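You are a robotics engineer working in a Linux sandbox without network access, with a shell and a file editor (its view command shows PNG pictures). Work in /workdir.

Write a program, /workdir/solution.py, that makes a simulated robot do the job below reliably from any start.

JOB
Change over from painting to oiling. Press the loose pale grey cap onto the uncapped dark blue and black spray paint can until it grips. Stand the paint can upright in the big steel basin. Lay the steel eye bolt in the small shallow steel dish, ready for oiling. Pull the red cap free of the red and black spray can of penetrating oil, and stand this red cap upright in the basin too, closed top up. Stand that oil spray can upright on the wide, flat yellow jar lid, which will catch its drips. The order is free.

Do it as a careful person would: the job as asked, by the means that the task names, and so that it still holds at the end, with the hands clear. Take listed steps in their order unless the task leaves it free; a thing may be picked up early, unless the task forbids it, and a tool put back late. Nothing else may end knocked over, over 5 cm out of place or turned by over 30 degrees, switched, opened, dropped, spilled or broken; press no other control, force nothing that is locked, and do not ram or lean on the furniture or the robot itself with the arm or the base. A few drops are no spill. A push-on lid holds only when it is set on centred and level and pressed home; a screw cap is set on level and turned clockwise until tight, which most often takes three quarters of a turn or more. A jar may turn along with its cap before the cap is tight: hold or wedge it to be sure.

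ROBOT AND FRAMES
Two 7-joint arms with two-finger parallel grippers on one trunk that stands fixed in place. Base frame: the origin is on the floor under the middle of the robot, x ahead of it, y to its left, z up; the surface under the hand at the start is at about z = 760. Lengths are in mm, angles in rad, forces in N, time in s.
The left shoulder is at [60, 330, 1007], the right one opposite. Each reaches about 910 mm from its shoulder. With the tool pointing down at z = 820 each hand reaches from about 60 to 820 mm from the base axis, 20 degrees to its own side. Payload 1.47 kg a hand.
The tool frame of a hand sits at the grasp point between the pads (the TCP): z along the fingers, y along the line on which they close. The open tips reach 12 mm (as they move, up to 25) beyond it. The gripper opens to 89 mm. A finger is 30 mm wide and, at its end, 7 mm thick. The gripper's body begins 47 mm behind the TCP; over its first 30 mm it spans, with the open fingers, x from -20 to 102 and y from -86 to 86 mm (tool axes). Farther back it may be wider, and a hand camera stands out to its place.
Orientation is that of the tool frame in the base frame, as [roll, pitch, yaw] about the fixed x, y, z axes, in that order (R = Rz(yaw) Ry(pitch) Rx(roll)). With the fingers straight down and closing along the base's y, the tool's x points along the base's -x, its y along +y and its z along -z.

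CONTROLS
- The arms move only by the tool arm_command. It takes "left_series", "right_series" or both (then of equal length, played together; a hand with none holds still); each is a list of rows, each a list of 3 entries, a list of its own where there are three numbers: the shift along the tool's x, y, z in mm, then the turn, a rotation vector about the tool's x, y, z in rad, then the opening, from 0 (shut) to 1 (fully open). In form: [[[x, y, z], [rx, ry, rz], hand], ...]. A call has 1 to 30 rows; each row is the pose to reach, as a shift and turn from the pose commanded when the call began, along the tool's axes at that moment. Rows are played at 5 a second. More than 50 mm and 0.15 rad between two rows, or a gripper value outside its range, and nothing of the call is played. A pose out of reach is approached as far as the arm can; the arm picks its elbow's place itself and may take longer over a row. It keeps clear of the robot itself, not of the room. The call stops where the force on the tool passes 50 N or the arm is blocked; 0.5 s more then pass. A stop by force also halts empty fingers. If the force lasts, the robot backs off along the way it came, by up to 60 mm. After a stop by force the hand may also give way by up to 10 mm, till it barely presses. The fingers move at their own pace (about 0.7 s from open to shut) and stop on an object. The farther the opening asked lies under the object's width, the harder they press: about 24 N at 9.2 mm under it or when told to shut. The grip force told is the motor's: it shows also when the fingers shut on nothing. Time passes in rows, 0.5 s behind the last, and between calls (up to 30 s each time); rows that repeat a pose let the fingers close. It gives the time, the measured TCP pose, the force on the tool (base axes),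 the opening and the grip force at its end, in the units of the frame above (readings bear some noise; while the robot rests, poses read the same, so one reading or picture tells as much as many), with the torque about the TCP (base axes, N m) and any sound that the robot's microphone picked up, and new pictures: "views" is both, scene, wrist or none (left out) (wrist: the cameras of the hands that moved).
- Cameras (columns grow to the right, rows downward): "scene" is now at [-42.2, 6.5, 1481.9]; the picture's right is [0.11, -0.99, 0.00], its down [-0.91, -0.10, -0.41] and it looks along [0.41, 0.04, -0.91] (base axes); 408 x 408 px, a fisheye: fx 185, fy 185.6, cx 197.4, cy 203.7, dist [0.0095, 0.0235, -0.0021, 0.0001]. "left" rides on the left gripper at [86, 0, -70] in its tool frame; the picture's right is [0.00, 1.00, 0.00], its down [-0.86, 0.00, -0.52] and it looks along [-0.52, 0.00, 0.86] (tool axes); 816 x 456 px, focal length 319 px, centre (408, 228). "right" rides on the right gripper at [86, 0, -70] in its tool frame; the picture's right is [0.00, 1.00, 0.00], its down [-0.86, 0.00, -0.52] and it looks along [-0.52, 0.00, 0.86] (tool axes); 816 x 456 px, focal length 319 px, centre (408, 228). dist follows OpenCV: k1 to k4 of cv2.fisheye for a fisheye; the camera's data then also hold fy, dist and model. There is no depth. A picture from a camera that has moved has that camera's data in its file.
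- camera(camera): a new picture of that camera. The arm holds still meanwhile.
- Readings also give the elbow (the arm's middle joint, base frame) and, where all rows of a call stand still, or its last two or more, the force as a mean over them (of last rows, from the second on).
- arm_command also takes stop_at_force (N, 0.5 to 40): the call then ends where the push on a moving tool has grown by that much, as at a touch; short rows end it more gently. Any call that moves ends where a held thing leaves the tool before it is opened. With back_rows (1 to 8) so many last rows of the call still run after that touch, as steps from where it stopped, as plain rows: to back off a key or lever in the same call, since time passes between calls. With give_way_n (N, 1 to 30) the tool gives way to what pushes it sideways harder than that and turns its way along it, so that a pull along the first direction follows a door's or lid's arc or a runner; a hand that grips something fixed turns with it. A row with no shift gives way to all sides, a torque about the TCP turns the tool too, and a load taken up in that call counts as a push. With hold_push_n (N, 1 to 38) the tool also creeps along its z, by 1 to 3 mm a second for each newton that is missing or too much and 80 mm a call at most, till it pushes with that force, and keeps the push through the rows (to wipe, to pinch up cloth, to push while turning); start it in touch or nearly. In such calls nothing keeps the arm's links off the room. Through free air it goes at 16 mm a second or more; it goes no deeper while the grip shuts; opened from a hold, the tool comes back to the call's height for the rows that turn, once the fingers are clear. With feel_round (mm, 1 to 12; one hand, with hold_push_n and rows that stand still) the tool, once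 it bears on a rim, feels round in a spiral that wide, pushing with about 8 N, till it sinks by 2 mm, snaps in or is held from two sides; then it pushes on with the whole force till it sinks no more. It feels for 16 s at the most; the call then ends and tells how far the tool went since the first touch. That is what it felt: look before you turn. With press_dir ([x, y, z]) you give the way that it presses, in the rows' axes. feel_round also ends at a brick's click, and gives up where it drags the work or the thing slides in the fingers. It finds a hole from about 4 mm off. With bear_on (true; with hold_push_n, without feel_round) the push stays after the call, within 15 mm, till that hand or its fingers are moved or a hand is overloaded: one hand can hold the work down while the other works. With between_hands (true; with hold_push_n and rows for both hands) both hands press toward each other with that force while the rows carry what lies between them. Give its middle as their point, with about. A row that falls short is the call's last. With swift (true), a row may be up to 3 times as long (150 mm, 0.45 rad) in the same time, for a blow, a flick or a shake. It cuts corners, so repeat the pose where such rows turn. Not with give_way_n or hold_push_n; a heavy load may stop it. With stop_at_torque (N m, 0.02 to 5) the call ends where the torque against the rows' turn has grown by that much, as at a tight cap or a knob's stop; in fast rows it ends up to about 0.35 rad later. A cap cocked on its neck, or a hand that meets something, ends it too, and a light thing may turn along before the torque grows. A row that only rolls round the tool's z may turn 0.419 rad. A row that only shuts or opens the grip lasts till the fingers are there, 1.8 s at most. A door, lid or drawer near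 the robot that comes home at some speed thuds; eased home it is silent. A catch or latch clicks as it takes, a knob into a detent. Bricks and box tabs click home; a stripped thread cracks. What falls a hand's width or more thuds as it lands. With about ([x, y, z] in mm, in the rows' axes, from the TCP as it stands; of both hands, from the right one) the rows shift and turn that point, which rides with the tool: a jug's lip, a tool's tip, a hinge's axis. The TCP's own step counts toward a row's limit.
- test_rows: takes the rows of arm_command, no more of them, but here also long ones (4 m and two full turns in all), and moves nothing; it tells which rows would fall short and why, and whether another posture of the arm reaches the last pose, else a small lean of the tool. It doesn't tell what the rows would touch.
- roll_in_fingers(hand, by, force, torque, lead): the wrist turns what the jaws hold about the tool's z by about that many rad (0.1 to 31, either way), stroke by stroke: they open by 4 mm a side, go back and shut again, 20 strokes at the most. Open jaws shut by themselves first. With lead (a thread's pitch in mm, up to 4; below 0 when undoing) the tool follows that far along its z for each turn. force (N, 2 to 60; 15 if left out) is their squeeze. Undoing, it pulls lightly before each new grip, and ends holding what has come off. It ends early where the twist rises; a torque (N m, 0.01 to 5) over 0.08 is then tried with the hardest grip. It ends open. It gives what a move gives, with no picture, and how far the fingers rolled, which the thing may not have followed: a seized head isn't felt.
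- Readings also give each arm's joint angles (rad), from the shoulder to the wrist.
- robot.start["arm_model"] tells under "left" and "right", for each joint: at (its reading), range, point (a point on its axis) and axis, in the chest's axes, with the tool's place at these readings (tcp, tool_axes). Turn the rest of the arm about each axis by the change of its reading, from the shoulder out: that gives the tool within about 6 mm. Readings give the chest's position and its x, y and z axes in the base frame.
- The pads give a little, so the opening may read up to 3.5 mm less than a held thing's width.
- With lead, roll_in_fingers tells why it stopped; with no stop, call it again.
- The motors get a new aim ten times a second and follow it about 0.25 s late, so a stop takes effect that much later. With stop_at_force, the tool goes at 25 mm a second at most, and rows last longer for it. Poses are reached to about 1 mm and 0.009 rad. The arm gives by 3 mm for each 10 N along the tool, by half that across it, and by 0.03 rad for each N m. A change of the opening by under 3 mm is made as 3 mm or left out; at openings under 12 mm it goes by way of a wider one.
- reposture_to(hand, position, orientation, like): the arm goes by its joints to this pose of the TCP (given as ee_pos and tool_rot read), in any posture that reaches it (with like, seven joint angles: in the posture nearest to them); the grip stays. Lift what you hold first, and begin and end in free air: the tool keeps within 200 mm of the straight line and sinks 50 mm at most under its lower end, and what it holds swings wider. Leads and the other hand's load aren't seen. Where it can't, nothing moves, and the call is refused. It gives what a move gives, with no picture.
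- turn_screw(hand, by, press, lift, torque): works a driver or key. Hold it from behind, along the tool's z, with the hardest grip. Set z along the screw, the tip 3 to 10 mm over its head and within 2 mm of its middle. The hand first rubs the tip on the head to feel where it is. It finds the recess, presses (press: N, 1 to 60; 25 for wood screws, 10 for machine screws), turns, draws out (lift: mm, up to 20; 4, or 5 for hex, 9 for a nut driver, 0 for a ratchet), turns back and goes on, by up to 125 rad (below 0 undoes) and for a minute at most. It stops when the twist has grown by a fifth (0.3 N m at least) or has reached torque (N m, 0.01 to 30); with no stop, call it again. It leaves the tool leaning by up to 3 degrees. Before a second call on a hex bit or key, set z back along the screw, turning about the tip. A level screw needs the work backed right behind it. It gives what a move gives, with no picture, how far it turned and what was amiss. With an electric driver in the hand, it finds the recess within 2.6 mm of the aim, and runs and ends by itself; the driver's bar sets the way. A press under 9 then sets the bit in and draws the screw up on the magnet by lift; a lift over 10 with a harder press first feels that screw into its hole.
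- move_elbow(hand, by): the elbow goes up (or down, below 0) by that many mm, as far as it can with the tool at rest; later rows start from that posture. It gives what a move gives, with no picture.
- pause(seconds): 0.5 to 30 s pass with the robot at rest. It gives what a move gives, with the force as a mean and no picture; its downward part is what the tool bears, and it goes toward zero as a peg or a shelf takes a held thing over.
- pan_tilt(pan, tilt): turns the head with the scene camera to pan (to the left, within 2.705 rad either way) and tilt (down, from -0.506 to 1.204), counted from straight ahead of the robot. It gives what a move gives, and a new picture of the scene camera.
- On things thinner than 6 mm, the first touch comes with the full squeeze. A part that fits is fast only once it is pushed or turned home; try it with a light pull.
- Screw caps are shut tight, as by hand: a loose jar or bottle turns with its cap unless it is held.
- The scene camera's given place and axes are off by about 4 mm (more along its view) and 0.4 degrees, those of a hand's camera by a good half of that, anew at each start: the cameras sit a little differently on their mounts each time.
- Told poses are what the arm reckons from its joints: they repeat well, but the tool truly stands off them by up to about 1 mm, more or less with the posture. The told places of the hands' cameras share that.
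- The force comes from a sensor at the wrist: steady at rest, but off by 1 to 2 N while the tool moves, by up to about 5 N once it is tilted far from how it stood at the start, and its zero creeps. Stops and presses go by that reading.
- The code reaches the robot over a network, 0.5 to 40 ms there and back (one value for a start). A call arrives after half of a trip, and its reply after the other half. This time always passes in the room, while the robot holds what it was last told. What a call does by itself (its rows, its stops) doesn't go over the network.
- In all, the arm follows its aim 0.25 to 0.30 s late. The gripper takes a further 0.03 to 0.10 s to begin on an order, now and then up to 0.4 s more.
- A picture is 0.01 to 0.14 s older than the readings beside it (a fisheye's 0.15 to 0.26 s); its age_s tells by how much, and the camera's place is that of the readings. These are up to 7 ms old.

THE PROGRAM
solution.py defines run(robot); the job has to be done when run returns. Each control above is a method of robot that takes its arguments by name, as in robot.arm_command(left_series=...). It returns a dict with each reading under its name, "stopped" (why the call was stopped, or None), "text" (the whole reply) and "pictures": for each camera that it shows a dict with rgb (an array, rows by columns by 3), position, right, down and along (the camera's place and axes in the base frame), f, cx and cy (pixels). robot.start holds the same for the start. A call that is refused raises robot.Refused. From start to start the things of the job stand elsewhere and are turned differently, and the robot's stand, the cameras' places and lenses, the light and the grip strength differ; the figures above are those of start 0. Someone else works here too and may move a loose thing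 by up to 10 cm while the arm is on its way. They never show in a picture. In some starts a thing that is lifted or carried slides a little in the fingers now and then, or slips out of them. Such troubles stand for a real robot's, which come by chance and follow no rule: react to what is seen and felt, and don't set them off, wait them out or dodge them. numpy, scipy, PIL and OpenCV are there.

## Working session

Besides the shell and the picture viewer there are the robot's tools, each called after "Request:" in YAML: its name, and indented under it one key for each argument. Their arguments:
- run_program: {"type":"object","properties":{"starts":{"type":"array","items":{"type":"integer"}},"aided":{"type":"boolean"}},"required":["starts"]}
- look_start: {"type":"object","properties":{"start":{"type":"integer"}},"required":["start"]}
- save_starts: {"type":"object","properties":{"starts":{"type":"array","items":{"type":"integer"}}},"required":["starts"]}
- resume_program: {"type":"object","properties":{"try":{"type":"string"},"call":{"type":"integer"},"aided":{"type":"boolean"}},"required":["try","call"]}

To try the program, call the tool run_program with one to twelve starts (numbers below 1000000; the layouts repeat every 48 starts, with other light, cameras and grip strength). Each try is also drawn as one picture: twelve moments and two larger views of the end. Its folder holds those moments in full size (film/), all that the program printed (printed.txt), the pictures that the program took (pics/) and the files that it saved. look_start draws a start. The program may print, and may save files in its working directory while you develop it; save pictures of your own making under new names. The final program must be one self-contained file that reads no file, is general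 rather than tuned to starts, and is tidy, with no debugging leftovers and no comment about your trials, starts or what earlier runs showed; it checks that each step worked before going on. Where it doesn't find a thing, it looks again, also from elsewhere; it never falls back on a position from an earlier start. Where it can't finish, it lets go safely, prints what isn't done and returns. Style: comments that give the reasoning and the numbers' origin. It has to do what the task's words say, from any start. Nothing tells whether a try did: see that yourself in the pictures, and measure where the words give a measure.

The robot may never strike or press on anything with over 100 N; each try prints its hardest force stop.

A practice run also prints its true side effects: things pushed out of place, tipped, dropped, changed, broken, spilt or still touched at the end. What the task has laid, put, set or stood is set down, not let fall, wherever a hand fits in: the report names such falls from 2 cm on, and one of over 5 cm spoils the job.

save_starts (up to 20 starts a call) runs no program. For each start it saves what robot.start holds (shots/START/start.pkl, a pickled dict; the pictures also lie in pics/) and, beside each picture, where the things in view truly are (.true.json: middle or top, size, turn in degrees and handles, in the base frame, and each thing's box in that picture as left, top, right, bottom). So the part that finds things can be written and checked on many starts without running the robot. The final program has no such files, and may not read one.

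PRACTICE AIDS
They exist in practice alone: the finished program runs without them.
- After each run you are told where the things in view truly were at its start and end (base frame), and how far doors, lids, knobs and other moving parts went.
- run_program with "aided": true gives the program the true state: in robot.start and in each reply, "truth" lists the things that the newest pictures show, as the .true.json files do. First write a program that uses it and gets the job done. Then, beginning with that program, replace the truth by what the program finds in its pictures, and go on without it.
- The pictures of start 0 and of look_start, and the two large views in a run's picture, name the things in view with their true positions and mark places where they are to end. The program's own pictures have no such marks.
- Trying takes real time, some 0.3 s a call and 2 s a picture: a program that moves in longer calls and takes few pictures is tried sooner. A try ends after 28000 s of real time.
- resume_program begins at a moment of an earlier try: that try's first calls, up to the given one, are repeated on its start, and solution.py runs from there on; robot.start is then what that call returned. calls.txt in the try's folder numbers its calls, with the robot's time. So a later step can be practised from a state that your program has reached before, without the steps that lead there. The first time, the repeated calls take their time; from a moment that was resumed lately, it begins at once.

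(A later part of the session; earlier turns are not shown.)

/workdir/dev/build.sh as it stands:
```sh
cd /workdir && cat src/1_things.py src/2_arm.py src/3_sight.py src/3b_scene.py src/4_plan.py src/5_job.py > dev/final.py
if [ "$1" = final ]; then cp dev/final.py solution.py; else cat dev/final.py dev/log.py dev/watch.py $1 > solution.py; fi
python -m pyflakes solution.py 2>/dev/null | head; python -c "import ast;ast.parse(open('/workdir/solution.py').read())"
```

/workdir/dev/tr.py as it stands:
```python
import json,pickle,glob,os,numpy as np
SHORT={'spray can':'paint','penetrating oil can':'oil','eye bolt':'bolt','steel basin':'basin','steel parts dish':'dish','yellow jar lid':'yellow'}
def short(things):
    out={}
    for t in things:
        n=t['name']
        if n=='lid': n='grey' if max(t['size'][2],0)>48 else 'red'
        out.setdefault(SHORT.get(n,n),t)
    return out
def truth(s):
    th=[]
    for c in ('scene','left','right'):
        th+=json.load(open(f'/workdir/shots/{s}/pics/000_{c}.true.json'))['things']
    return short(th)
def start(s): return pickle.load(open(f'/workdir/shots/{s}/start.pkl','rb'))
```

```bash
cd /workdir && cat src/3_sight.py src/3b_scene.py
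```

```text
# ---------------------------------------------------------------------------
# Sight.  Every thing is a body of revolution (the bolt is two), so it shows as
# rings and two side lines.  A guess at its place is scored by how well edges
# run along these in the picture, and by the colours that lie between them.
# ---------------------------------------------------------------------------

# rings: (radius, height, slope); slope is the angle by which the surface that
# must face the camera is turned up from the wall's.  wall: (radius, from, to).
# patches: up to two of (colour, rings that have it).  mouth: a vessel's (radius, height).
Looks = namedtuple("Looks", "rings wall patches mouth", defaults=(None,))
# score: 0 to 1.  cover: the part of the thing's outline that the picture shows.
Sighting = namedtuple("Sighting", "thing score cover")
ENOUGH_COVER = 0.5
GRAIN = 2.0  # a change of this many levels a pixel may be mere noise


def can_looks(colour, seam):
    """The foot and the label's two edges, then seam, dome, cup and nozzle."""
    rings = [(32.5, 1, -90), (32.5, 14, 0), (32, seam - 4, 0), (31.5, seam - 2, 55), (25.2, seam + 9, 50),
             (16, seam + 16.5, 70), (13, seam + 17, 80), (8, seam + 27.5, 80)]
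    band = [(32.5, seam - depth, 0) for depth in (8, 11, 14)]
    dome = [(22, seam + 12, 60), (4, seam + 31, 90)]
    return Looks(rings, (32.5, 2, seam), [(colour, band), ("steel", dome)])


def cap_looks(colour, rim, top):
    skin = [(10, top, 90), (24, top, 90), (33, (rim + top) / 2, 0)]
    return Looks([(33, rim, 0 if rim else -90), (31.6, top - 4, 90)], (32.7, rim + 2, top - 4), [(colour, skin)])


def capped_looks(can, cap):
    return Looks(can.rings[:3] + cap.rings, (32.6, 2, cap.wall[2]), can.patches[:1] + cap.patches)


LOOKS = {
    "paint can": can_looks("blue", 147),
    "oil can": can_looks("red", 130),
    "capped paint can": capped_looks(can_looks("blue", 147), cap_looks("pale", 147, 199)),
    "capped oil can": capped_looks(can_looks("red", 130), cap_looks("red", 130, 176)),
    "grey cap": cap_looks("pale", 0, 51),
    "red cap": cap_looks("red", 0, 46),
    # A cap as a vessel.  Its mouth is taken too small, to leave out the gloss round a closed top.
    "open grey cap": Looks([(31, 2, 90)], None, [("pale", [(10, 2, 90)])], (29, 51)),
    "open red cap": Looks([(31, 2, 90)], None, [("red", [(10, 2, 90)])], (29, 46)),
    "yellow lid": Looks([(55.5, 1, 0), (55, 15, 90)], None, [("yellow", [(40, 16, 90), (50, 16, 90)])]),
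    "basin": Looks([(115.3, 75, 90), (106, 74, 90), (84, 9, 90)], None,
                   [("pale", [(40, 4, 90), (70, 4, 90)])], (106, 74)),
    "dish": Looks([(74, 42, 90), (70, 42, 90), (62, 15, 90)], None,
                  [("pale", [(25, 14, 90), (48, 14, 90)])], (72, 42)),
    "eye": Looks([(16, 0, 90), (8.5, 0, 90)], None, [("bright", [(12.2, 2, 90)])]),
    "shank": Looks([], (3.6, 18, 69), [("bright", [(0, height, 180) for height in range(20, 69, 8)])]),
}


def ramp(value, low, high):
    return np.clip((value - low) / (high - low), 0, 1)


def blur(image, sigma):
    return cv2.GaussianBlur(image, (0, 0), sigma)


def edge_field(rgb):
    """For each pixel, how clear an edge is (0 to 1) and twice the angle of its normal, as a vector.

    Edges count against the strongest one near by, so exposure does not matter,
    and with the doubled angle the speckles of the bench add up to nothing.
    """
    lab = blur(cv2.cvtColor(rgb, cv2.COLOR_RGB2LAB).astype(np.float32), 1.0)
    across, down = cv2.Sobel(lab, -1, 1, 0) / 8, cv2.Sobel(lab, -1, 0, 1) / 8
    xx, yy, xy = (across ** 2).sum(2), (down ** 2).sum(2), (across * down).sum(2)
    strongest = cv2.dilate(xx + yy, np.ones((3, 3))) + GRAIN ** 2
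    return np.dstack([xx - yy, 2 * xy]) / strongest[..., None]


def colour_fields(rgb):
    """For each colour name, how much each pixel is of it (0 to 1); hues are in degrees."""
    hue, saturation, value = cv2.split(cv2.cvtColor(blur(rgb.astype(np.float32), 1.0), cv2.COLOR_RGB2HSV))

    def tinted(middle, half):
        return ramp(abs((hue - middle + 180) % 360 - 180), half + 8, half) * ramp(saturation, 0.3, 0.45)

    around = np.minimum(cv2.medianBlur(value.astype(np.uint8), 61), 1.1 * np.median(value)) + 5.0
    neutral = ramp(saturation, 0.35, 0.22)
    rough = np.sqrt(blur((value - blur(value, 2.0)) ** 2, 2.0)) / (value + 10)
    return {"red": tinted(358, 10), "yellow": tinted(48, 10), "blue": tinted(220, 14),
            "pale": neutral * ramp(rough, 0.04, 0.02) * ramp(value / np.median(value), 0.7, 1.1),
            "steel": neutral * ramp(value / np.median(value), 0.9, 1.3),
            "bright": neutral * ramp(value / around, 1.1, 1.6)}


class View:
    """One picture of a hand camera."""

    def __init__(self, picture, blinds):
        """blinds: sets of points, the convex outline of each hiding what lies behind it."""
        self.place = np.array(picture["position"], float)
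        self.axes = np.array([picture["right"], picture["down"], picture["along"]], float)
        self.focal, self.centre = picture["f"], np.array([picture["cx"], picture["cy"]])
        self.edges = {0: edge_field(picture["rgb"])}
        self.colours = colour_fields(picture["rgb"])
        self.blinds = blinds
        self.hide([])

    def project(self, points):
        """Pixel and depth of points given from the camera's place."""
        local = points @ self.axes.T.astype(points.dtype)
        depth = np.maximum(local[..., 2], 1)
        return local[..., :2] / depth[..., None] * self.focal + self.centre.astype(points.dtype), depth

    def hide(self, blinds):
        """Sets for each pixel how far one can see; nowhere at the picture's border."""
        self.sight = np.full(self.edges[0].shape[:2], 1e4, np.float32)
        outlines = [self.project(points - self.place) for points in self.blinds + blinds]
        for pixels, depth in sorted(outlines, key=lambda outline: -outline[1].mean()):
            if (depth > 10).sum() > 2:
                hull = cv2.convexHull(pixels[depth > 10].round().astype(np.int32))
                cv2.fillConvexPoly(self.sight, hull, depth.mean())
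                cv2.polylines(self.sight, [hull], True, depth.mean(), 7)
        self.sight[[0, 1, -2, -1]] = self.sight[:, [0, 1, -2, -1]] = 0

    def index(self, pixels):
        rows, columns = self.sight.shape
        return (np.clip(pixels[..., 1] + 0.5, 0, rows - 1).astype(np.int32) * columns
                + np.clip(pixels[..., 0] + 0.5, 0, columns - 1).astype(np.int32))

    def evidence(self, name, feet, axes, step):
        """For each guess the sums [edge, points seen, points due], then [colour, points seen] twice.

        step is the spacing of the guesses: edges are smeared so that none falls between two.
        """
        looks = LOOKS[name]
        feet = (feet - self.place).astype(np.float32)
        axes = np.broadcast_to(axes, feet.shape).astype(np.float32)
        # In a frame turned toward the camera, the camera is `out` from the axis and `up` along it.
        up = -(feet * axes).sum(-1, keepdims=True)
        toward = -feet - up * axes
        out = np.linalg.norm(toward, axis=-1, keepdims=True) + 1e-3
        frame = np.stack([toward / out, np.cross(axes, toward / out), axes], 1)

        def sample(radius, height, slope, angle, corner=False):
            """Surface points, their pixels, how squarely they face the camera, and which are in sight."""
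            cos, sin = np.cos(angle), np.sin(angle)
            local = np.stack(np.broadcast_arrays(radius * cos, radius * sin, height), -1)
            points = feet[:, None] + local.astype(np.float32) @ frame
            facing = (np.cos(slope) * (out * cos - radius) + np.sin(slope) * (up - height)) / np.hypot(out, up - height)
            facing = np.where(slope > 3, 1, facing)
            if corner:  # an edge also shows where only the wall beside it faces the camera
                facing = np.maximum(facing, out * cos - radius)
            if looks.mouth:  # what lies inside shows only through the mouth
                part = (looks.mouth[1] - height) / (up - height)
                x, y = radius * cos * (1 - part) + out * part, radius * sin * (1 - part)
                facing *= (height >= looks.mouth[1]) | (np.hypot(x, y) < looks.mouth[0] - 2)
            pixels, depth = self.project(points)
            index = self.index(pixels)
            return points, pixels, index, facing, (facing > 0) & (depth < self.sight.ravel()[index])

        sums = np.zeros((len(feet), 7), np.float32)
        spread = max(step, 1.2) * self.focal / np.median(np.hypot(out, up - looks.patches[-1][1][0][1])) / 2
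        smear = int(2 ** round(math.log2(spread))) if spread > 1 else 0
        if smear not in self.edges:
            self.edges[smear] = blur(self.edges[0], smear) * math.hypot(1, smear / 1.2)
        field = self.edges[smear].reshape(-1, 2)
        spacing = 4.0 if step < 2 else 9.0
        lines = []
        if looks.rings:
            radius, height, slope, angle = round_points(looks.rings, spacing)
            tangent = np.stack([-np.sin(angle), np.cos(angle), 0 * angle], -1).astype(np.float32) @ frame
            lines.append((sample(radius, height, slope, angle, corner=True), tangent))
        if looks.wall:
            radius, low, high = looks.wall
            height = np.repeat(np.arange(low, high, spacing * min(1, radius / 10)), 2)
            angle = np.arccos(np.minimum(radius / out, 1)) * np.resize([1, -1], len(height))
            lines.append((sample(radius, height, np.where(out > radius, np.pi, 0), angle), axes[:, None]))
        for (points, pixels, index, facing, seen), tangent in lines:
            run = self.project(points + tangent)[0] - pixels
            length = np.linalg.norm(run, axis=-1) + 1e-6
            # A line that runs toward the camera is short in the picture and counts for less.
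            weight = np.minimum(1, length * np.linalg.norm(points, axis=-1) / self.focal) * spacing / 4
            x, y = run[..., 0] / length, run[..., 1] / length
            edge = field[index]
            agree = edge[..., 0] * (y * y - x * x) - edge[..., 1] * 2 * x * y
            sums[:, :3] += np.stack([(agree * weight * seen).sum(1), (weight * seen).sum(1),
                                     (weight * (facing > 0)).sum(1)], 1)
        for column, (colour, rings) in zip((3, 5), looks.patches):
            _, _, index, facing, seen = sample(*round_points(rings, 20.0))
            weight = seen * ramp(facing, 0.2, 0.5)  # at a grazing angle paint mirrors the room
            sums[:, column] = (self.colours[colour].ravel()[index] * weight).sum(1)
            sums[:, column + 1] = weight.sum(1)
        return sums


def round_points(rings, spacing):
    """Radius, height, slope and angle of points round the rings; large rings get them more thinly."""
    rows = []
    for radius, height, slope in rings:
        count = max(1, round(2 * np.pi * math.sqrt(radius * 33) / spacing))
        rows += [(radius, height, slope * DEG, 2 * np.pi * i / count) for i in range(count)]
    return np.array(rows, np.float32).T


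def hand_blinds(pose, gap):
    """Each finger, from its tip back to its knuckle."""
    tip, half = tip_reach(gap), gap / 2
    finger = np.vstack([box([-15, 15], [half + 1, half + 7], [tip]),
                        box([-15, 15], [half + 1, half + 14], [tip - 12, tip - 60])])
    link = np.vstack([box([-15, 18], [half + 4, half + 22], [tip - 45]), box([-15, 18], [half, half + 48], [-60])])
    return [placed(part * [1, side, 1], pose) for part in (finger, link) for side in (1, -1)]


def thing_blinds(thing):
    """A vessel hides things only with its wall, which is taken in twelve staves."""
    if thing.shape.walls:
        rim = thing.shape.radius * level(np.arange(13) * 30 * DEG)
        wall = thing.foot + np.stack([0.75 * rim, 0.95 * rim + thing.shape.length * UP], 1)
        return [wall[i:i + 2].reshape(-1, 3) for i in range(12)]
    return [thing.points()] if thing.shape.radius == 33 else []


def arm_blinds(arm):
    """The hand, its load, and the wrist and forearm, which are about 50 in radius."""
    joints = arm.chain.forward(arm.read("joint angles")[None])[2][0]
    ball = 55 * unit(box([-1, 0, 1], [-1, 0, 1], [-1, 0, 1]))
    links = [np.vstack([joints[a] + ball, joints[b] + ball]) for a, b in ((3, 4), (4, 6))]
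    return links + [placed(arm.points(), arm.measured())]


def appraise(views, kind, feet, axes, step):
    """For each guess its score (0 to 1), and the part of its outline that the views show."""
    if kind == "eye bolt":  # any bright line passes for a shank, so the weaker part decides
        eye, shank = appraise(views, "eye", feet, UP, step), appraise(views, "shank", feet, axes, step)
        return 0.8 * np.minimum(eye[0], shank[0]) + 0.1 * (eye[0] + shank[0]), (eye[1] + shank[1]) / 2
    sums = sum(view.evidence(kind, feet, axes, step) for view in views)
    edge, seen, due = sums.T[:3]
    # A few points agree by chance, so each mean begins with some points that say little.
    tints = ramp((sums[:, 3::2] + 1.2) / (sums[:, 4::2] + 2), -0.1, 0.7)[:, :len(LOOKS[kind].patches)]
    return edge / (seen + 8) * tints.prod(1), seen / (due + 1e-3)


def settle(view, thing, step=4.0):
    """Climbs to the best score near a thing's place, in ever finer steps; one that lies may also turn."""
    if appraise([view], thing.kind, thing.foot[None], thing.axis, step)[1][0] < 0.2:
        return Sighting(thing, 0.0, 0.0)
    span = [0, -1, 1, -2, 2]  # in this order a tie leaves the thing where it is
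    grid = box(span, span, span if thing.lying else [0])
    half, best = thing.shape.length / 2, np.zeros(3)
    while step > 0.4:
        for _ in range(3):
            guesses = best + step * grid
            axes = Rotation.from_rotvec(guesses * UP / thing.shape.length).apply(thing.axis)
            feet = thing.middle + guesses * [1, 1, 0] - half * axes
            scores, covers = appraise([view], thing.kind, feet, axes, step)
            index = np.argmax(scores)
            best = guesses[index]
            if abs(grid[index]).max() < 2:
                break
        step /= 2
    return Sighting(Thing(thing.kind, feet[index], axes[index]), scores[index], covers[index])


def right_way_round(view, cap, believed):
    """A cap looks much the same from both ends, but through its mouth the edge of its floor shows.

    A view that cannot tell leaves the cap pointing along the axis believed so far.
    """
    ray = view.place - cap.middle
    ends = [cap, Thing(cap.kind, cap.at(cap.shape.length), -cap.axis)]
    top_nearer, mouth_nearer = ends if ray @ cap.axis > 0 else ends[::-1]
    edge, seen = view.evidence(f"open {cap.kind}", top_nearer.foot[None], top_nearer.axis, 2.0)[0, :2]
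    # From farther off that edge merges with the rim, and from closer by the hand shades it.
    if seen > 12 and 140 < np.linalg.norm(ray) < 260:
        if edge / seen > 0.32:  # a mouth gives 0.35 to 0.95
            return mouth_nearer
        if edge / seen < 0.15:  # a top gives about 0, and up to 0.25 where it gleams
            return top_nearer
    return ends[1] if cap.axis @ believed < -0.5 else cap


# Straight edges of a fully open finger, as pairs of ends in the tool frame: its
# tip, the tip and the far side of its pad, and two stretches of its back.
FINGER_EDGES = np.array([[[15.0, 51.0, 10.1], [15.0, 45.3, 10.0]],
                         [[11.5, 43.9, 10.6], [-12.5, 43.9, 10.6]],
                         [[-15.0, 43.9, 8.0], [-14.9, 43.9, -24.7]],
                         [[15.0, 51.4, 9.3], [15.0, 51.3, -6.5]],
                         [[15.0, 51.9, -7.6], [15.0, 52.2, -29.0]]])


def mount_error(view, edges, pose):
    """How far the camera sits off its told place, in its own axes, from where the fingers show."""
    ends = placed(np.vstack([FINGER_EDGES, FINGER_EDGES * [1, -1, 1]]), pose) - view.place
    points = np.linspace(ends[:, 0], ends[:, 1], 12)
    x, y = unit(np.diff(view.project(ends)[0], axis=1)[:, 0]).T
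    normal = np.stack([y * y - x * x, -2 * x * y], 1)
    best = np.zeros(3)
    for step, reach in (1.2, 9), (0.3, 4):
        guesses = best + step * box(*[np.arange(-reach, reach + 1)] * 3)
        pixels = view.project(points - (guesses @ view.axes)[:, None, None])[0]
        found = blur(edges, 1.5 * step).reshape(-1, 2)[view.index(pixels)]
        best = guesses[np.argmax((found * normal).sum((1, 2, 3)))]
    return best


def peaks(places, scores, count, spacing):
    """Indices of the best scores whose places are at least the spacing apart."""
    scores, found = scores.copy(), []
    while len(found) < count and scores.max() > 0:
        found.append(np.argmax(scores))
        scores[apart(places, places[found[-1]]) < spacing] = 0
    return found


def hunt(views, kind, places, axes, step):
    """The best sighting of a kind with its middle over one of the places and one of the axes."""
    def scan(kind, feet, axes):
        scores, covers = np.hstack([appraise(views, kind, feet[i:i + 2000], axes[i:i + 2000], step)
                                    for i in range(0, len(feet), 2000)])
        return scores * (covers * len(views) > 0.4)

    best = Sighting(None, 0.0, 0.0)
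    if kind == "eye bolt" and len(places):  # the eye looks the same from all sides, so it is sought first
        places = places[peaks(places, scan("eye", places, np.tile(UP, (len(places), 1))), 30, 12)]
    if not len(places):
        return best
    feet, axes = np.repeat(places, len(axes), 0), np.tile(axes, (len(places), 1))
    if kind != "eye bolt":
        feet = feet - axes * [1, 1, 0] * SHAPES[kind].length / 2
    for i in peaks(feet, scan(kind, feet, axes), 6, 25):
        # Each camera is a little off in its own way, so each view is fitted alone.
        fits = [settle(view, Thing(kind, feet[i], axes[i]), step / 2) for view in views]
        fits = [fit for fit in fits if fit.cover > ENOUGH_COVER]
        if fits and np.mean([fit.score for fit in fits]) > best.score:
            best = max(fits, key=lambda fit: fit.score)._replace(score=np.mean([fit.score for fit in fits]))
    return best


# ---------------------------------------------------------------------------
# The scene: where the things are, as far as the pictures have shown
# ---------------------------------------------------------------------------

# In the order of the search: what others stand on or in comes first, then what hides most.
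NAMES = ("basin", "dish", "yellow lid", "oil can", "paint can", "red cap", "grey cap", "eye bolt")
# A thing in plain view scores 0.35 to 0.8, tools and floor that resemble one up to 0.33, bare bench 0.1.
FOUND, KEPT = 0.34, 0.2
CLOSE_DOUBT, FAR_DOUBT = 5.0, 9.0  # the most that a place is off, seen from close by or from high up
NEAR = 130.0  # someone else moves a thing by 100 at the most
ROLL = 300.0  # a thing that falls may bounce and roll this far
IN_REACH = (300, 100), 750  # middle and radius of the area ahead that holds all the hands can reach


def name_of(kind):
    return kind.removeprefix("capped ")


class Scene:
    def __init__(self, arms):
        self.arms = arms
        self.things = {}  # by name; a held thing is its arm's load instead
        self.doubt = {}  # by how much each place may be off
        self.lost = set()  # not where `things` has them; they count as obstacles there till found
        self.seen = set()  # in the last picture
        self.fallen = {}  # where things slipped from the fingers; only these may have toppled
        self.ground = []  # places that are known to be bench, since a thing stood there
        self.front = 100.0  # no thing is sought nearer to the robot than this
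        self.finger_edges = {arm.side: [] for arm in arms}
        self.mount = {arm.side: np.zeros(3) for arm in arms}

    def known(self, but=None):
        return {name: thing for name, thing in self.things.items() if name not in self.lost and name != but}

    def missing(self):
        present = [*self.known().values(), *(arm.load for arm in self.arms if arm.load)]
        kinds = {thing.kind for thing in present}
        due = [name for name in NAMES if name not in CAP_OF.values()] + [CAP_OF[k] for k in CAP_OF if k in kinds]
        return [name for name in NAMES if name in due and name not in map(name_of, kinds)]

    def put(self, thing, doubt=CLOSE_DOUBT):
        name = name_of(thing.kind)
        self.things[name], self.doubt[name] = thing, doubt
        self.lost.discard(name)
        if name != thing.kind:
            self.things.pop(CAP_OF[name], None)
        return name

    def look(self, arm):
        """Takes a picture and brings everything that it shows up to date.  Returns the view."""
        picture = arm.call("camera", camera=arm.side)["pictures"][arm.side]
        pose = arm.measured()
        other, = (other for other in self.arms if other is not arm)
        view = View(picture, hand_blinds(pose, arm.gap) + arm_blinds(other))
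        # The open fingers stay put in the picture while the rest changes, so a few pictures add up.
        edges = self.finger_edges[arm.side]
        if len(edges) < 5 and arm.gap > FULL_OPENING - 1:
            edges.append(view.edges[0])
            self.mount[arm.side] = mount_error(view, sum(edges), pose)
        view.place += self.mount[arm.side] @ view.axes
        if arm.load:
            view.blinds.append(arm.load.out_of_tool(pose).points())
        self.seen = {name for name in NAMES if name in self.things and self.follow(view, name)}
        return view

    def follow(self, view, name):
        """Fits a thing at its last place, or else near by.  Tells whether the view shows it."""
        old = self.things[name]
        self.hide([view], name)
        fit, moved = settle(view, old, 1.0), settle(view, old, 4.0)
        if moved.score > 1.1 * fit.score:
            fit = moved
        if fit.cover < 0.3:  # too little of it is in sight to tell anything
            return False
        if fit.score < FOUND:
            near = self.find([view], name, old.middle, NEAR)
            fit = near if near.score > max(FOUND, 1.3 * fit.score) else fit
        if fit.score < KEPT:
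            if fit.cover > 0.6:  # it would have shown, so it is gone
                self.lost.add(name)
            return False
        # A ray is off by up to 0.012 rad, which along the bench is the more the
        # flatter it runs; and a short arc fits less well than a whole outline.
        ray = old.middle - view.place
        doubt = max(CLOSE_DOUBT, 0.012 * (ray @ ray) / max(-ray[2], 1)) + 3 * (fit.cover < ENOUGH_COVER)
        thing = fit.thing
        unmoved = thing.kind == old.kind and np.linalg.norm(thing.foot - old.foot) < 1.6 * doubt
        if unmoved and doubt > self.doubt[name]:  # a poorer view confirms the place, but does not better it
            thing, doubt = old, self.doubt[name]
        if name in self.fallen and name in CAP_OF.values():
            thing = right_way_round(view, thing, old.axis)
        self.put(thing, doubt)
        return True

    def hide(self, views, name):
        blinds = [blind for thing in self.known(but=name).values() for blind in thing_blinds(thing)]
        for view in views:
            view.hide(blinds)

    def places(self, name, around, radius, step):
        """A grid of the places where a thing could stand: on the bench, the lid or a vessel's floor."""
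        span = np.arange(-radius, radius, step)
        grid = box(around[0] + span, around[1] + span, [BENCH])
        grid = grid[(apart(grid, around) < radius) & (grid[:, 0] > self.front)]
        shape = SHAPES[name]
        for other in self.known(but=name).values():
            distance = apart(grid, other.middle)
            if other.shape.floor and not shape.floor:
                grid[distance < other.shape.radius, 2] = BENCH + other.shape.floor
            elif bool(other.shape.floor) == bool(shape.floor) and other.kind != "eye bolt":
                grid = grid[distance > other.shape.radius + shape.radius - 15]
        return grid

    def find(self, views, name, around, radius, toppled=False):
        """The best sighting of a thing within the radius, in any of its states."""
        self.hide(views, name)
        if name == "eye bolt":
            places = self.places(name, around, radius, 4.0) + BOLT_RADIUS * UP
            return hunt(views, name, places, level(np.arange(36) * 10 * DEG), 4.0)
        found = []
        for kind, shape in SHAPES.items():
            states = [(0, UP[None], 8.0)]  # the foot's height, the axes and the grid's step
            if toppled:
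                states.append((shape.radius, level(np.arange(24) * 15 * DEG), 12.0))
            if toppled and kind in CAP_OF.values():
                states.append((shape.length, -UP[None], 8.0))
            found += [hunt(views, kind, self.places(name, around, radius, step) + height * UP, axes, step)
                      for height, axes, step in states if name_of(kind) == name]
        return max(found, key=lambda sighting: sighting.score)

    def search(self, views):
        """Seeks what is missing: where it fell, if it did, and else all over the area within reach."""
        for name in NAMES:
            areas = [(self.fallen[name], ROLL, True)] if name in self.fallen else []
            for area in areas + [IN_REACH]:
                if name in self.missing():
                    best = self.find(views, name, *area)
                    if best.score > FOUND:
                        self.put(best.thing, FAR_DOUBT)
                        self.ground += list(best.thing.points()[:, :2])
        if not self.missing():  # floor and pedestal show beyond the bench's edge and must not pass for things
            self.front = np.min(self.ground, 0)[0] - 60
```

```bash
cd /workdir && cat runs/048_start1053/printed.txt | cut -c1-160 | head -70; ls runs/048_start1053 runs/048_start1053/film; wc -l runs/048_start1053/calls.txt; cat dev/mp.py; cat dev/probe.py; cat dev/scenD.py
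```

```text
Next: pull the red cap off the oil can
Next: stand the oil can on the yellow lid
Next: set the grey cap on the paint can
Next: stand the paint can in the basin
Next: lay the eye bolt in the dish
  the fingers missed the eye bolt
Next: lay the eye bolt in the dish
  no hand can do that with the eye bolt
Next: lay the eye bolt in the dish
  no hand can do that with the eye bolt
  the fingers missed the eye bolt
Next: stand the oil can on the yellow lid
Next: lay the eye bolt in the dish
  no hand can do that with the eye bolt
  no hand can do that with the eye bolt
Next: stand the oil can on the yellow lid
Next: lay the eye bolt in the dish
  no hand can do that with the eye bolt
  the fingers missed the eye bolt
Next: stand the oil can on the yellow lid
Next: lay the eye bolt in the dish
  no hand can do that with the eye bolt
  no hand can do that with the eye bolt
Next: stand the oil can on the yellow lid
Next: lay the eye bolt in the dish
  no hand can do that with the eye bolt
  no hand can do that with the eye bolt
Next: stand the oil can on the yellow lid
Next: lay the eye bolt in the dish
  no hand can do that with the eye bolt
  no hand can do that with the eye bolt
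Next: stand the oil can on the yellow lid
Not done: lay the eye bolt in the dish
runs/048_start1053:
calls.txt
film
film.png
pics
printed.txt
solution.py

runs/048_start1053/film:
00_0s.png
01_30s.png
02_71s.png
03_93s.png
04_121s.png
05_154s.png
06_218s.png
07_280s.png
08_345s.png
09_433s.png
10_606s.png
11_701s.png
457 runs/048_start1053/calls.txt
# mp.py rundir from to [cols] [step] -> dev/m.png montage of the pictures of calls from..to
import cv2,glob,json,numpy as np,sys
d,a,b=sys.argv[1],int(sys.argv[2]),int(sys.argv[3]); cols=int(sys.argv[4]) if len(sys.argv)>4 else 4; step=int(sys.argv[5]) if len(sys.argv)>5 else 1
fs=sorted(glob.glob(d+'/pics/*.png'))
cams=[int(l.split()[0]) for l in open(d+'/calls.txt') if l.split()[3]=='camera']
fs=fs[-len(cams):]
ims=[]; w=1500//cols
for c,f in [(c,f) for c,f in zip(cams,fs) if a<=c<=b][::step][:28]:
    P=json.load(open(f[:-4]+'.json'))
    im=cv2.resize(cv2.imread(f),(w,w*456//816),interpolation=cv2.INTER_AREA); cv2.putText(im,f'{c} {f.split("_")[-1][0]} {np.round(P["position"]).astype(int)}',(3,15),0,0.5,(0,255,255),1); ims.append(im)
while len(ims)%cols: ims.append(0*ims[0])
cv2.imwrite('/workdir/dev/m.png',np.vstack([np.hstack(ims[i:i+cols]) for i in range(0,len(ims),cols)]))
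import numpy as np
def run(robot):
    S=robot.start
    for s in('left','right'):
        print(s,S[s+'_ee_pos'],np.degrees(S[s+'_tool_rot']).round(),'F',S[s+'_contact_force'],'gap',S[s+'_finger_gap'])
    print('stopped',S.get('stopped'))
    T={}
    for c in('scene','left','right'):
        for t in robot.camera(camera=c).get('truth') or []:
            if any(k in t['name'] for k in('can','lid','basin','bolt','dish')) and 'case' not in t['name']: T[t['name'],round(min(t['size'])/3)]=t
    for (n,_),t in T.items(): print(n,{k:v for k,v in t.items() if k not in('name','box','handles')})

def run(robot):
    if 'arm_model' not in robot.start:
        S = _pickle.load(open('/workdir/shots/26/start.pkl', 'rb'))
        for k in S:
            if k not in robot.start and k != 'pictures': robot.start[k] = S[k]
    j = Job(robot)
    j.scene.fallen['grey cap'] = j.right.pose[:3].copy(); j.unplaced.add('grey cap')
    for a in j.arms: a.set_opening(FULL_OPENING)
    print(j.work())
```

```bash
cd /workdir && sed -n 1,5p runs/048_start1053/calls.txt | cut -c1-260; grep -n "" runs/048_start1053/calls.txt | sed -n 140,230p | cut -c1-150
```

```text
1 0.0 s camera
2 0.3 s camera
3 2.0 s arm_command
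4 4.9 s reposture_to
5 6.4 s arm_command
140:140 205.4 s arm_command
141:141 205.4 s camera
142:142 206.9 s arm_command
143:143 209.2 s reposture_to
144:144 212.1 s arm_command
145:145 212.1 s camera
146:146 215.9 s arm_command
147:147 218.2 s reposture_to
148:148 221.3 s arm_command
149:149 222.8 s arm_command
150:150 222.8 s camera
151:151 223.6 s arm_command
152:152 223.7 s camera
153:153 224.5 s arm_command
154:154 227.2 s arm_command
155:155 227.2 s camera
156:156 228.6 s arm_command
157:157 229.5 s arm_command
158:158 238.7 s arm_command
159:159 238.7 s camera
160:160 245.2 s arm_command
161:161 245.2 s camera
162:162 246.2 s arm_command
163:163 247.5 s arm_command
164:164 249.4 s arm_command
165:165 249.5 s camera
166:166 250.5 s arm_command
167:167 251.7 s arm_command
168:168 251.8 s camera
169:169 255.2 s arm_command
170:170 255.2 s camera
171:171 256.6 s arm_command
172:172 256.7 s camera
173:173 257.8 s arm_command
174:174 257.8 s camera
175:175 258.7 s arm_command
176:176 259.4 s arm_command
177:177 261.7 s arm_command
178:178 263.7 s arm_command
179:179 264.4 s arm_command
180:180 265.7 s arm_command
181:181 267.3 s arm_command
182:182 268.4 s arm_command
183:183 271.3 s arm_command
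184:184 271.4 s camera
185:185 272.7 s arm_command
186:186 275.2 s reposture_to
187:187 277.4 s arm_command
188:188 277.4 s camera
189:189 279.8 s arm_command
190:190 282.1 s reposture_to
191:191 286.6 s arm_command
192:192 288.1 s arm_command
193:193 288.1 s camera
194:194 289.1 s arm_command
195:195 289.1 s camera
196:196 290.0 s arm_command
197:197 292.7 s arm_command
198:198 292.7 s camera
199:199 294.2 s arm_command
200:200 295.1 s arm_command
201:201 303.8 s arm_command
202:202 303.9 s camera
203:203 310.7 s arm_command
204:204 310.7 s camera
205:205 311.5 s arm_command
206:206 312.8 s arm_command
207:207 314.8 s arm_command
208:208 314.8 s camera
209:209 315.9 s arm_command
210:210 317.0 s arm_command
211:211 317.0 s camera
212:212 320.7 s arm_command
213:213 321.4 s arm_command
214:214 321.4 s camera
215:215 322.4 s arm_command
216:216 322.5 s camera
217:217 323.3 s arm_command
218:218 326.1 s arm_command
219:219 326.1 s camera
220:220 327.1 s arm_command
221:221 328.0 s arm_command
222:222 337.2 s arm_command
223:223 337.2 s camera
224:224 343.9 s arm_command
225:225 343.9 s camera
226:226 344.9 s arm_command
227:227 346.2 s arm_command
228:228 348.3 s arm_command
229:229 348.3 s camera
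230:230 349.3 s arm_command
```

```bash
cd /workdir && python dev/mp.py runs/048_start1053 168 190 3 1
```

```text
(no output)
```

View /workdir/dev/m.png

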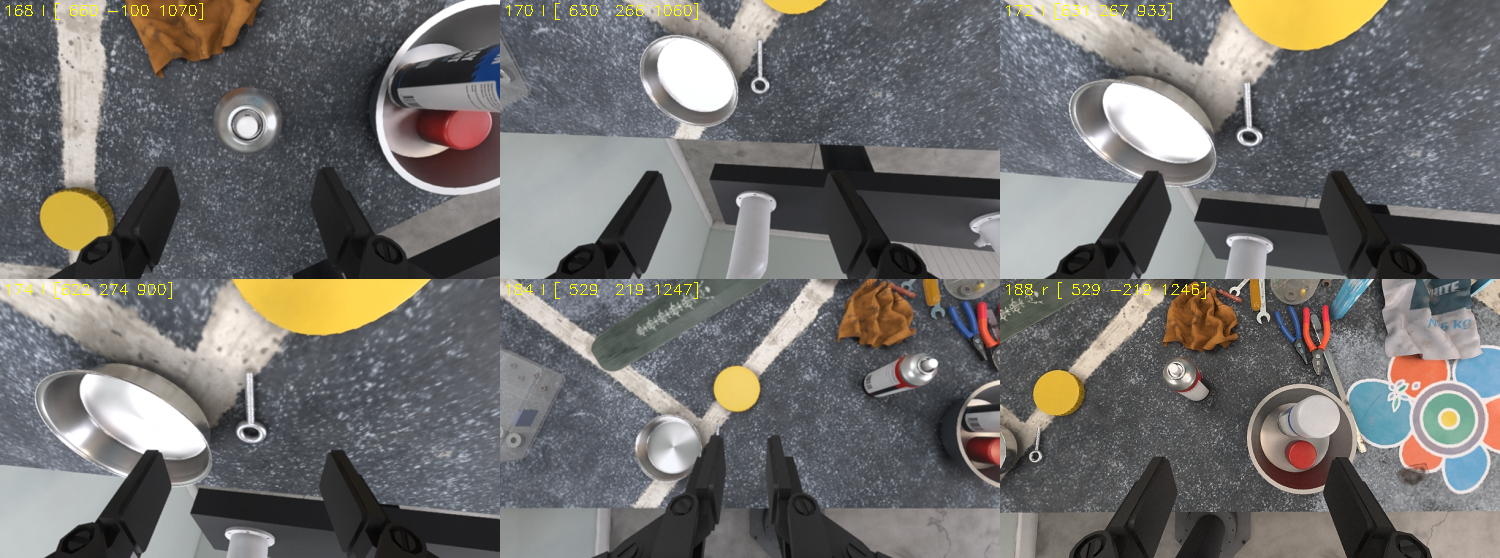

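```bash
cd /workdir && sed -n 108,139p runs/048_start1053/calls.txt | tr '\n' ';'; python dev/mp.py runs/048_start1053 118 146 3 1; cp dev/probe.py solution.py
```

```text
108 162.8 s arm_command;109 162.8 s camera;110 164.0 s arm_command;111 165.1 s arm_command;112 167.6 s arm_command;113 170.7 s arm_command;114 170.7 s camera;115 172.9 s arm_command;116 172.9 s camera;117 173.9 s arm_command;118 178.0 s arm_command;119 180.1 s arm_command;120 180.2 s camera;121 181.2 s arm_command;122 182.3 s arm_command;123 182.3 s camera;124 184.4 s arm_command;125 185.8 s reposture_to;126 188.9 s arm_command;127 188.9 s camera;128 190.2 s arm_command;129 190.2 s camera;130 191.2 s arm_command;131 191.2 s camera;132 193.3 s arm_command;133 194.0 s arm_command;134 196.3 s arm_command;135 198.2 s arm_command;136 198.9 s arm_command;137 199.9 s arm_command;138 200.8 s arm_command;139 201.9 s arm_command;
```

View /workdir/dev/m.png

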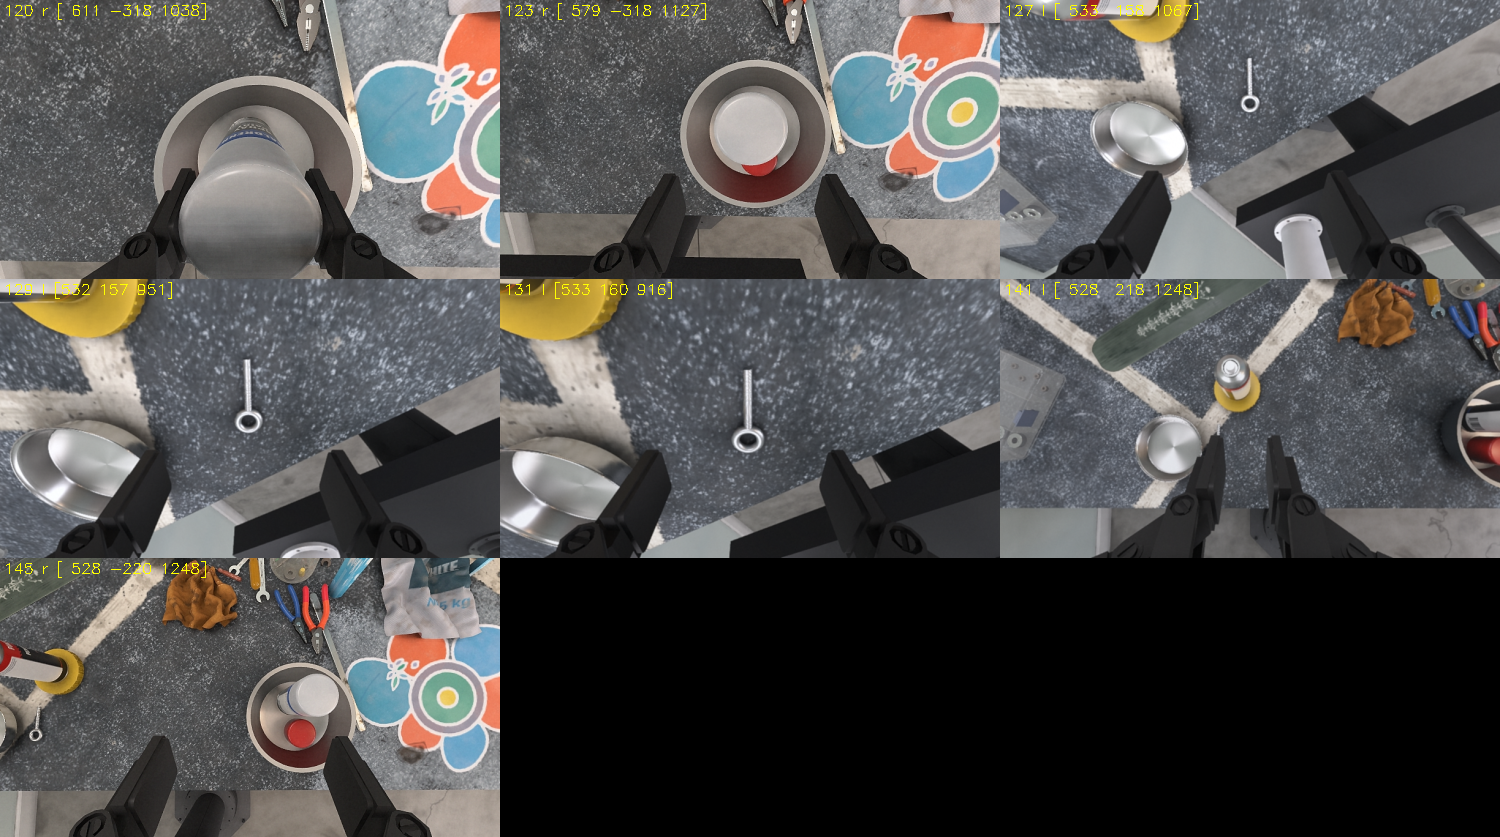

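Request:
resume_program:
  try: "048_start1053"
  call: 179
  aided: true

```text
start 1053: the program ran to its end; ended at 264 s after 3 calls; force stops 0; side effects: none; picture: runs/051_start1053/film.png
truly, at the start (base frame, mm): spray can middle [673.0, -155.0, 849.0], turned 103.0 degrees; steel basin middle [520.0, -330.0, 797.0], turned -90.0 degrees; eye bolt middle [457.0, 210.0, 764.0], turned -34.0 degrees; steel parts dish middle [489.0, 402.0, 781.0], turned 176.0 degrees; penetrating oil can middle [610.0, 2.0, 841.0], turned 57.0 degrees; lid middle [610.0, 2.0, 913.0], turned 57.0 degrees; yellow jar lid middle [630.0, 250.0, 768.0], turned -90.0 degrees; lid middle [450.0, -100.0, 786.0], turned -90.0 degrees
truly, at the end (base frame, mm): spray can middle [555.0, -321.0, 853.0], turned 86.0 degrees; steel basin middle [520.0, -330.0, 797.0], turned -90.0 degrees; eye bolt middle [502.0, 297.0, 764.0], turned -2.0 degrees; steel parts dish middle [489.0, 402.0, 781.0], turned 176.0 degrees; penetrating oil can middle [641.0, -91.0, 841.0], turned 58.0 degrees; lid middle [482.0, -337.0, 787.0], turned -12.0 degrees; yellow jar lid middle [630.0, 250.0, 768.0], turned -90.0 degrees; lid middle [555.0, -321.0, 937.0], turned -122.0 degrees; dusty green fan blade middle [849.0, 384.0, 764.0], turned 123.0 degrees; top middle drawer unit drawer middle [600.0, -72.0, 627.0], slid to 0.0 (shut 0.0, open 455.0); parts case latch middle [557.0, 716.0, 810.0], turned to -0.0 degrees (shut 0.0, open 90.0)
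truly, parts that move: parts case latch turns from 0 (shut) to 90 (open) degrees: -0 at the start, -0 to -0 on the way, -0 at the end; top middle drawer unit drawer slides from 0 (shut) to 455 (open) mm: 0 at the start, 0 to 0 on the way, 0 at the end; green motor shaft turns from 0 (shut) to 360 (open) degrees: -0 at the start, -0 to -0 on the way, -0 at the end; second middle drawer unit drawer slides from 0 (shut) to 455 (open) mm: 0 at the start, 0 to 0 on the way, 0 at the end; blue pliers handle turns from 0 (shut) to 32 (open) degrees: 0 at the start, 0 to 0 on the way, 0 at the end; red pliers handle turns from 0 (shut) to 32 (open) degrees: -0 at the start, -0 to -0 on the way, -0 at the end; top left drawer unit drawer slides from 0 (shut) to 455 (open) mm: 0 at the start, 0 to 0 on the way, 0 at the end
left [514.2, 294.2, 791.0] [-172.   12.   -3.] F [-0.2, -0.5, -0.1] gap 25.6
right [420.6, -519.2, 1140.2] [180. -30.   0.] F [0.2, 0.4, -0.7] gap 88.8
stopped None
spray can {'centre': [555.0, -321.0, 853.0], 'size': [66.0, 66.0, 179.0], 'yaw': 86.0, 'tilt': 0, 'foot_top_z': [764.0, 943.0]}
steel basin {'centre': [520.0, -330.0, 797.0], 'size': [232.0, 226.0, 75.0], 'yaw': -90.0, 'tilt': 0, 'foot_top_z': [760.0, 835.0]}
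eye bolt {'centre': [502.0, 297.0, 764.0], 'size': [85.0, 32.0, 8.0], 'yaw': -2.0, 'tilt': 0, 'foot_top_z': [760.0, 768.0]}
steel parts dish {'centre': [489.0, 402.0, 781.0], 'size': [150.0, 146.0, 42.0], 'yaw': 176.0, 'tilt': 0, 'foot_top_z': [760.0, 802.0]}
penetrating oil can {'centre': [641.0, -91.0, 841.0], 'size': [66.0, 66.0, 162.0], 'yaw': 58.0, 'tilt': 0, 'foot_top_z': [760.0, 921.0]}
lid {'centre': [482.0, -337.0, 787.0], 'size': [66.0, 66.0, 46.0], 'yaw': -12.0, 'tilt': 0, 'foot_top_z': [764.0, 809.0]}
yellow jar lid {'centre': [630.0, 250.0, 768.0], 'size': [112.0, 111.0, 16.0], 'yaw': -90.0, 'tilt': 0, 'foot_top_z': [760.0, 776.0]}
lid {'centre': [555.0, -321.0, 937.0], 'size': [66.0, 66.0, 51.0], 'yaw': -122.0, 'tilt': 0, 'foot_top_z': [911.0, 963.0]}
```

```bash
cd /workdir && sh dev/build.sh final && cat dev/mouth2.py | head -40; cat dev/mock.py
```

```text
import sys,glob,json,re,cv2,numpy as np
sys.path.insert(0,'/workdir/dev')
import importlib.util
sp=importlib.util.spec_from_file_location('f','/workdir/dev/final.py'); F=importlib.util.module_from_spec(sp); sp.loader.exec_module(F)
from scipy.spatial.transform import Rotation
def load(f):
    P=json.load(open(f[:-4]+'.json')); P['rgb']=cv2.imread(f)[...,::-1].copy()
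    r,d,a=[np.array(P[k]) for k in('right','down','along')]
    # tool frame from camera
    C=np.array([[0,1,0],[-0.8572,0,-0.515],[-0.515,0,0.8572]]); R=np.array([r,d,a]).T@C
    tcp=np.array(P['position'])-R@[86,0,-70]
    ro,pi,ya=Rotation.from_matrix(R).as_euler('xyz'); pose=np.r_[tcp,F.wrap(ro-np.pi),-pi,ya]
    return F.View(P,F.hand_blinds(pose,88.7)),pose
if __name__=='__main__':
    fs=sorted(glob.glob('/workdir/runs/044_start1034/pics/*.png'))
    cap=None
    for f in fs:
        n=int(re.search(r'pics/(\d+)',f)[1])
        if not 150<=n<=260: continue
        v,pose=load(f)
        if cap is None:
            g=F.box(np.arange(450,650,8),np.arange(-150,50,8),[811.])
            cap=F.hunt([v],'grey cap',g,-F.UP[None],8.).thing
        s=F.settle(v,cap,4.); t=s.thing
        up=F.Thing('grey cap',t.at(51),-t.axis); s2=F.settle(v,up,2.)
        e=v.evidence('open grey cap',up.foot[None],up.axis,2.0)[0]
        print(n,t.foot.round(),f'inv {s.score:.2f} up {s2.score:.2f} cov {s.cover:.1f} d {np.linalg.norm(v.place-t.middle):.0f} edge {e[0]/max(e[1],1):.2f} seen {e[1]:.0f}')
"""Kinematic stand-in: plans the whole job on true places, with random shoves."""
import sys, io, contextlib
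from v2 import *
from tr import start, truth
NM={'paint':'paint can','oil':'capped oil can','grey':'grey cap','basin':'basin','dish':'dish','yellow':'yellow lid','bolt':'eye bolt'}
def layout(s):
    T=truth(s); out={}
    T.setdefault('grey',{'centre':np.array(T['basin']['centre'])+[-70,230,0]})
    for k,kind in NM.items():
        t=T[k]; c=np.array(t['centre'],float)
        if k=='bolt': ax=S.level(t['yaw']*S.DEG); c[2]=764; out[S.name_of(kind)]=S.Thing(kind,c-26.5*ax,ax)
        else: out[S.name_of(kind)]=S.Thing(kind,[c[0],c[1],760])
    return out
def run(s, seed=None, shoves=1, verbose=False, prep=None):
    rng=np.random.default_rng([s,seed or 0]); notes=[]
    class R:
        start=globals()['start'](s)
        class Refused(Exception): pass
    j=S.Job(R); j.things.update(layout(s))
    j.scene.ground=[p[:2] for t in j.things.values() for p in t.points()]
    if prep: prep(j,rng)
    def upd(a):
        r=a.readings; r[a.side+'_ee_pos']=a.pose[:3].copy(); r[a.side+'_tool_rot']=[np.pi+a.pose[3],-a.pose[4],a.pose[5]]
        w=0
        if a.load: w=S.held_width(a.load)-1
        else:
            for t in j.things.values():
                if not t.shape.floor and min(np.linalg.norm(t.at(h)-a.pose[:3]) for h in np.linspace(0,t.shape.length,20))<30: w=S.held_width(t)-1
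        r[a.side+'_finger_gap']=max(a.opening,w); r[a.side+'_contact_force']=[0,0,-3.0 if a.load and 'can' in a.load.kind else 0]
    for a in j.arms:
        a.wu=False
        def play(poses,a=a,**o):
            fn=[sys._getframe(k).f_code.co_name for k in (1,2,3)]
            ok=a.chain.solve(poses,a.wu,slack=20)[1]
            if not ok.all(): notes.append(f'unreach:{a.side[0]}:{"<".join(fn)}')
            a.pose=poses[-1].copy(); a.parked=False; upd(a)
            if fn[0]=='move':
                pts=S.placed(a.points(),poses); near=[t for t in j.things.values() if (t.shape.floor or S.apart(t.middle,poses).min()>45) and not (t.kind=='yellow lid' and a.load)]
                c=S.clearance(pts,near).min()
                if c<2: notes.append(f'touch:{a.side[0]}:{"<".join(fn)}:{min(near,key=lambda t:S.clearance(pts,[t]).min()).kind}')
            a.heard.add('snap'); return None
        def reposture(pose,wrist_up=False,a=a): a.pose=pose.copy(); a.wu=wrist_up; a.parked=False; upd(a)
        a.play=play; a.reposture=reposture; a.call=lambda *x,**k:{}
    looks=[0]; when=sorted(rng.integers(3,38,shoves)) if seed is not None else []
    def look(arm):
        looks[0]+=1; j.scene.seen=set(j.things); j.scene.lost.clear()
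        while when and looks[0]>=when[0]:
            when.pop(0)
            if j.left.opening<89 and j.left.wu: continue
            names=[n for n,t in j.things.items() if t.foot[2]<765 and not any(o is not t and o.foot[2]>764.5 and S.apart(o.middle,t.foot)<t.shape.radius for o in j.things.values())
                   and not (t.foot[2]>764.5) and min(S.apart(t.middle,a.pose) for a in j.arms)>60]
            if not names: continue
            n=names[rng.integers(len(names))]; t=j.things[n]
            for _ in range(50):
                m=S.Thing(t.kind,t.foot+rng.uniform(40,100)*S.level(rng.uniform(0,6.3)),t.axis)
                if all(S.apart(m.middle,o.middle)>max(m.shape.radius,42*(n=='eye bolt'))+max(o.shape.radius,42*(o.kind=='eye bolt'))+8 for o in j.others(n)) and j.inland(m.middle)>(20-m.shape.radius*0.5 if m.shape.floor else -40):
                    j.things[n]=m; print('  SHOVE',n,t.foot,m.foot); break
    j.scene.look=look; j.scene.search=lambda v:None
    def lower(arm,end): arm.move(np.r_[end[:2],arm.pose[2],end[3:]]); arm.pose=end.copy(); upd(arm); return True
    j.lower=lower
    out=io.StringIO()
    with contextlib.redirect_stdout(out): undone=j.work()
    txt=out.getvalue()
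    if verbose: print(txt)
    return undone, txt, sorted(set(notes)), j
def one(a):
    try: u,t,n,j=run(*a)
    except Exception as e:
        import traceback; return a,['CRASH '+repr(e)[:80]+' '+'<'.join(f.name for f in traceback.extract_tb(e.__traceback__)[::-1][:4])],'',[]
    return a,u,t,n
if __name__=='__main__':
    from multiprocessing import Pool
    from collections import Counter
    seeds=[None] if sys.argv[1]=='0' else range(int(sys.argv[2]),int(sys.argv[3]))
    C=Counter(); N=Counter(); bad=0; rounds=Counter(); ex={}
    with Pool(2) as P:
        for a,u,t,n in P.imap(one,[(s,k,int(sys.argv[1])) for k in seeds for s in range(48)]):
            for l in set(t.splitlines()):
                if l.startswith('  ') and 'SHOVE' not in l and 'has moved' not in l: C[l]+=1; ex[l]=a
            for x in n: N[x]+=1; ex[x]=a
            rounds[t.count('Next')]+=1
            if u:
                bad+=1
                if bad<12: print(a,u)
    print('bad',bad,sorted(rounds.items()))
    for k,v in (C+N).most_common(): print(v,k,ex[k])
```

```bash
cd /workdir && grep -h "slipped\|came off\|did not come to rest\|could not be made" runs/*/printed.txt | sed 's/^.*  the/the/' | cut -c1-70 | sort | uniq -c | sort -rn | head -20; grep -l "the oil can slipped" runs/*/printed.txt; cat runs/048_start1063/printed.txt; sed -n 30,70p runs/048_start1063/calls.txt | tr '\n' ';'
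```

```text
     55 the oil can slipped from the fingers
     53 the capped oil can slipped from the fingers
     30 the eye bolt slipped from the fingers
      9 the capped paint can slipped from the fingers
      6 the grey cap slipped from the fingers
      4 the grey cap came off by itself
      2 the red cap did not come to rest as it should
      1 the red cap slipped from the fingers
      1 the place for the red cap could not be made out
      1 the grey cap did not come to rest as it should
runs/022_start16/printed.txt
runs/024_start29/printed.txt
runs/025_start31/printed.txt
runs/038_start46/printed.txt
runs/042_start208/printed.txt
runs/048_start1063/printed.txt
Next: pull the red cap off the oil can
  the place for the red cap could not be made out
  the red cap did not come to rest as it should
Next: stand the red cap in the basin
  the red cap did not come to rest as it should
Next: stand the red cap in the basin
Next: stand the oil can on the yellow lid
  the oil can slipped from the fingers
Next: stand the oil can on the yellow lid
  the oil can is not where it was
Next: stand the oil can up again
Next: stand the oil can up again
Next: stand the oil can on the yellow lid
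Next: set the grey cap on the paint can
Next: stand the paint can in the basin
Next: lay the eye bolt in the dish
The job is done.
30 51.2 s arm_command;31 54.0 s arm_command;32 55.2 s arm_command;33 59.8 s arm_command;34 60.8 s arm_command;35 62.0 s arm_command;36 64.9 s arm_command;37 68.0 s reposture_to;38 73.0 s arm_command;39 74.3 s arm_command;40 75.1 s arm_command;41 75.1 s camera;42 79.2 s arm_command;43 80.0 s arm_command;44 80.0 s camera;45 82.0 s arm_command;46 82.1 s camera;47 83.4 s arm_command;48 83.4 s camera;49 84.5 s arm_command;50 84.5 s camera;51 85.6 s arm_command;52 85.7 s camera;53 86.7 s arm_command;54 86.8 s camera;55 87.8 s arm_command;56 87.9 s camera;57 88.9 s arm_command;58 89.0 s camera;59 90.1 s arm_command;60 90.1 s camera;61 91.2 s arm_command;62 91.2 s camera;63 92.3 s arm_command;64 92.4 s camera;65 96.6 s arm_command;66 96.6 s camera;67 100.4 s arm_command;68 100.5 s camera;69 101.5 s arm_command;70 102.3 s arm_command;
```

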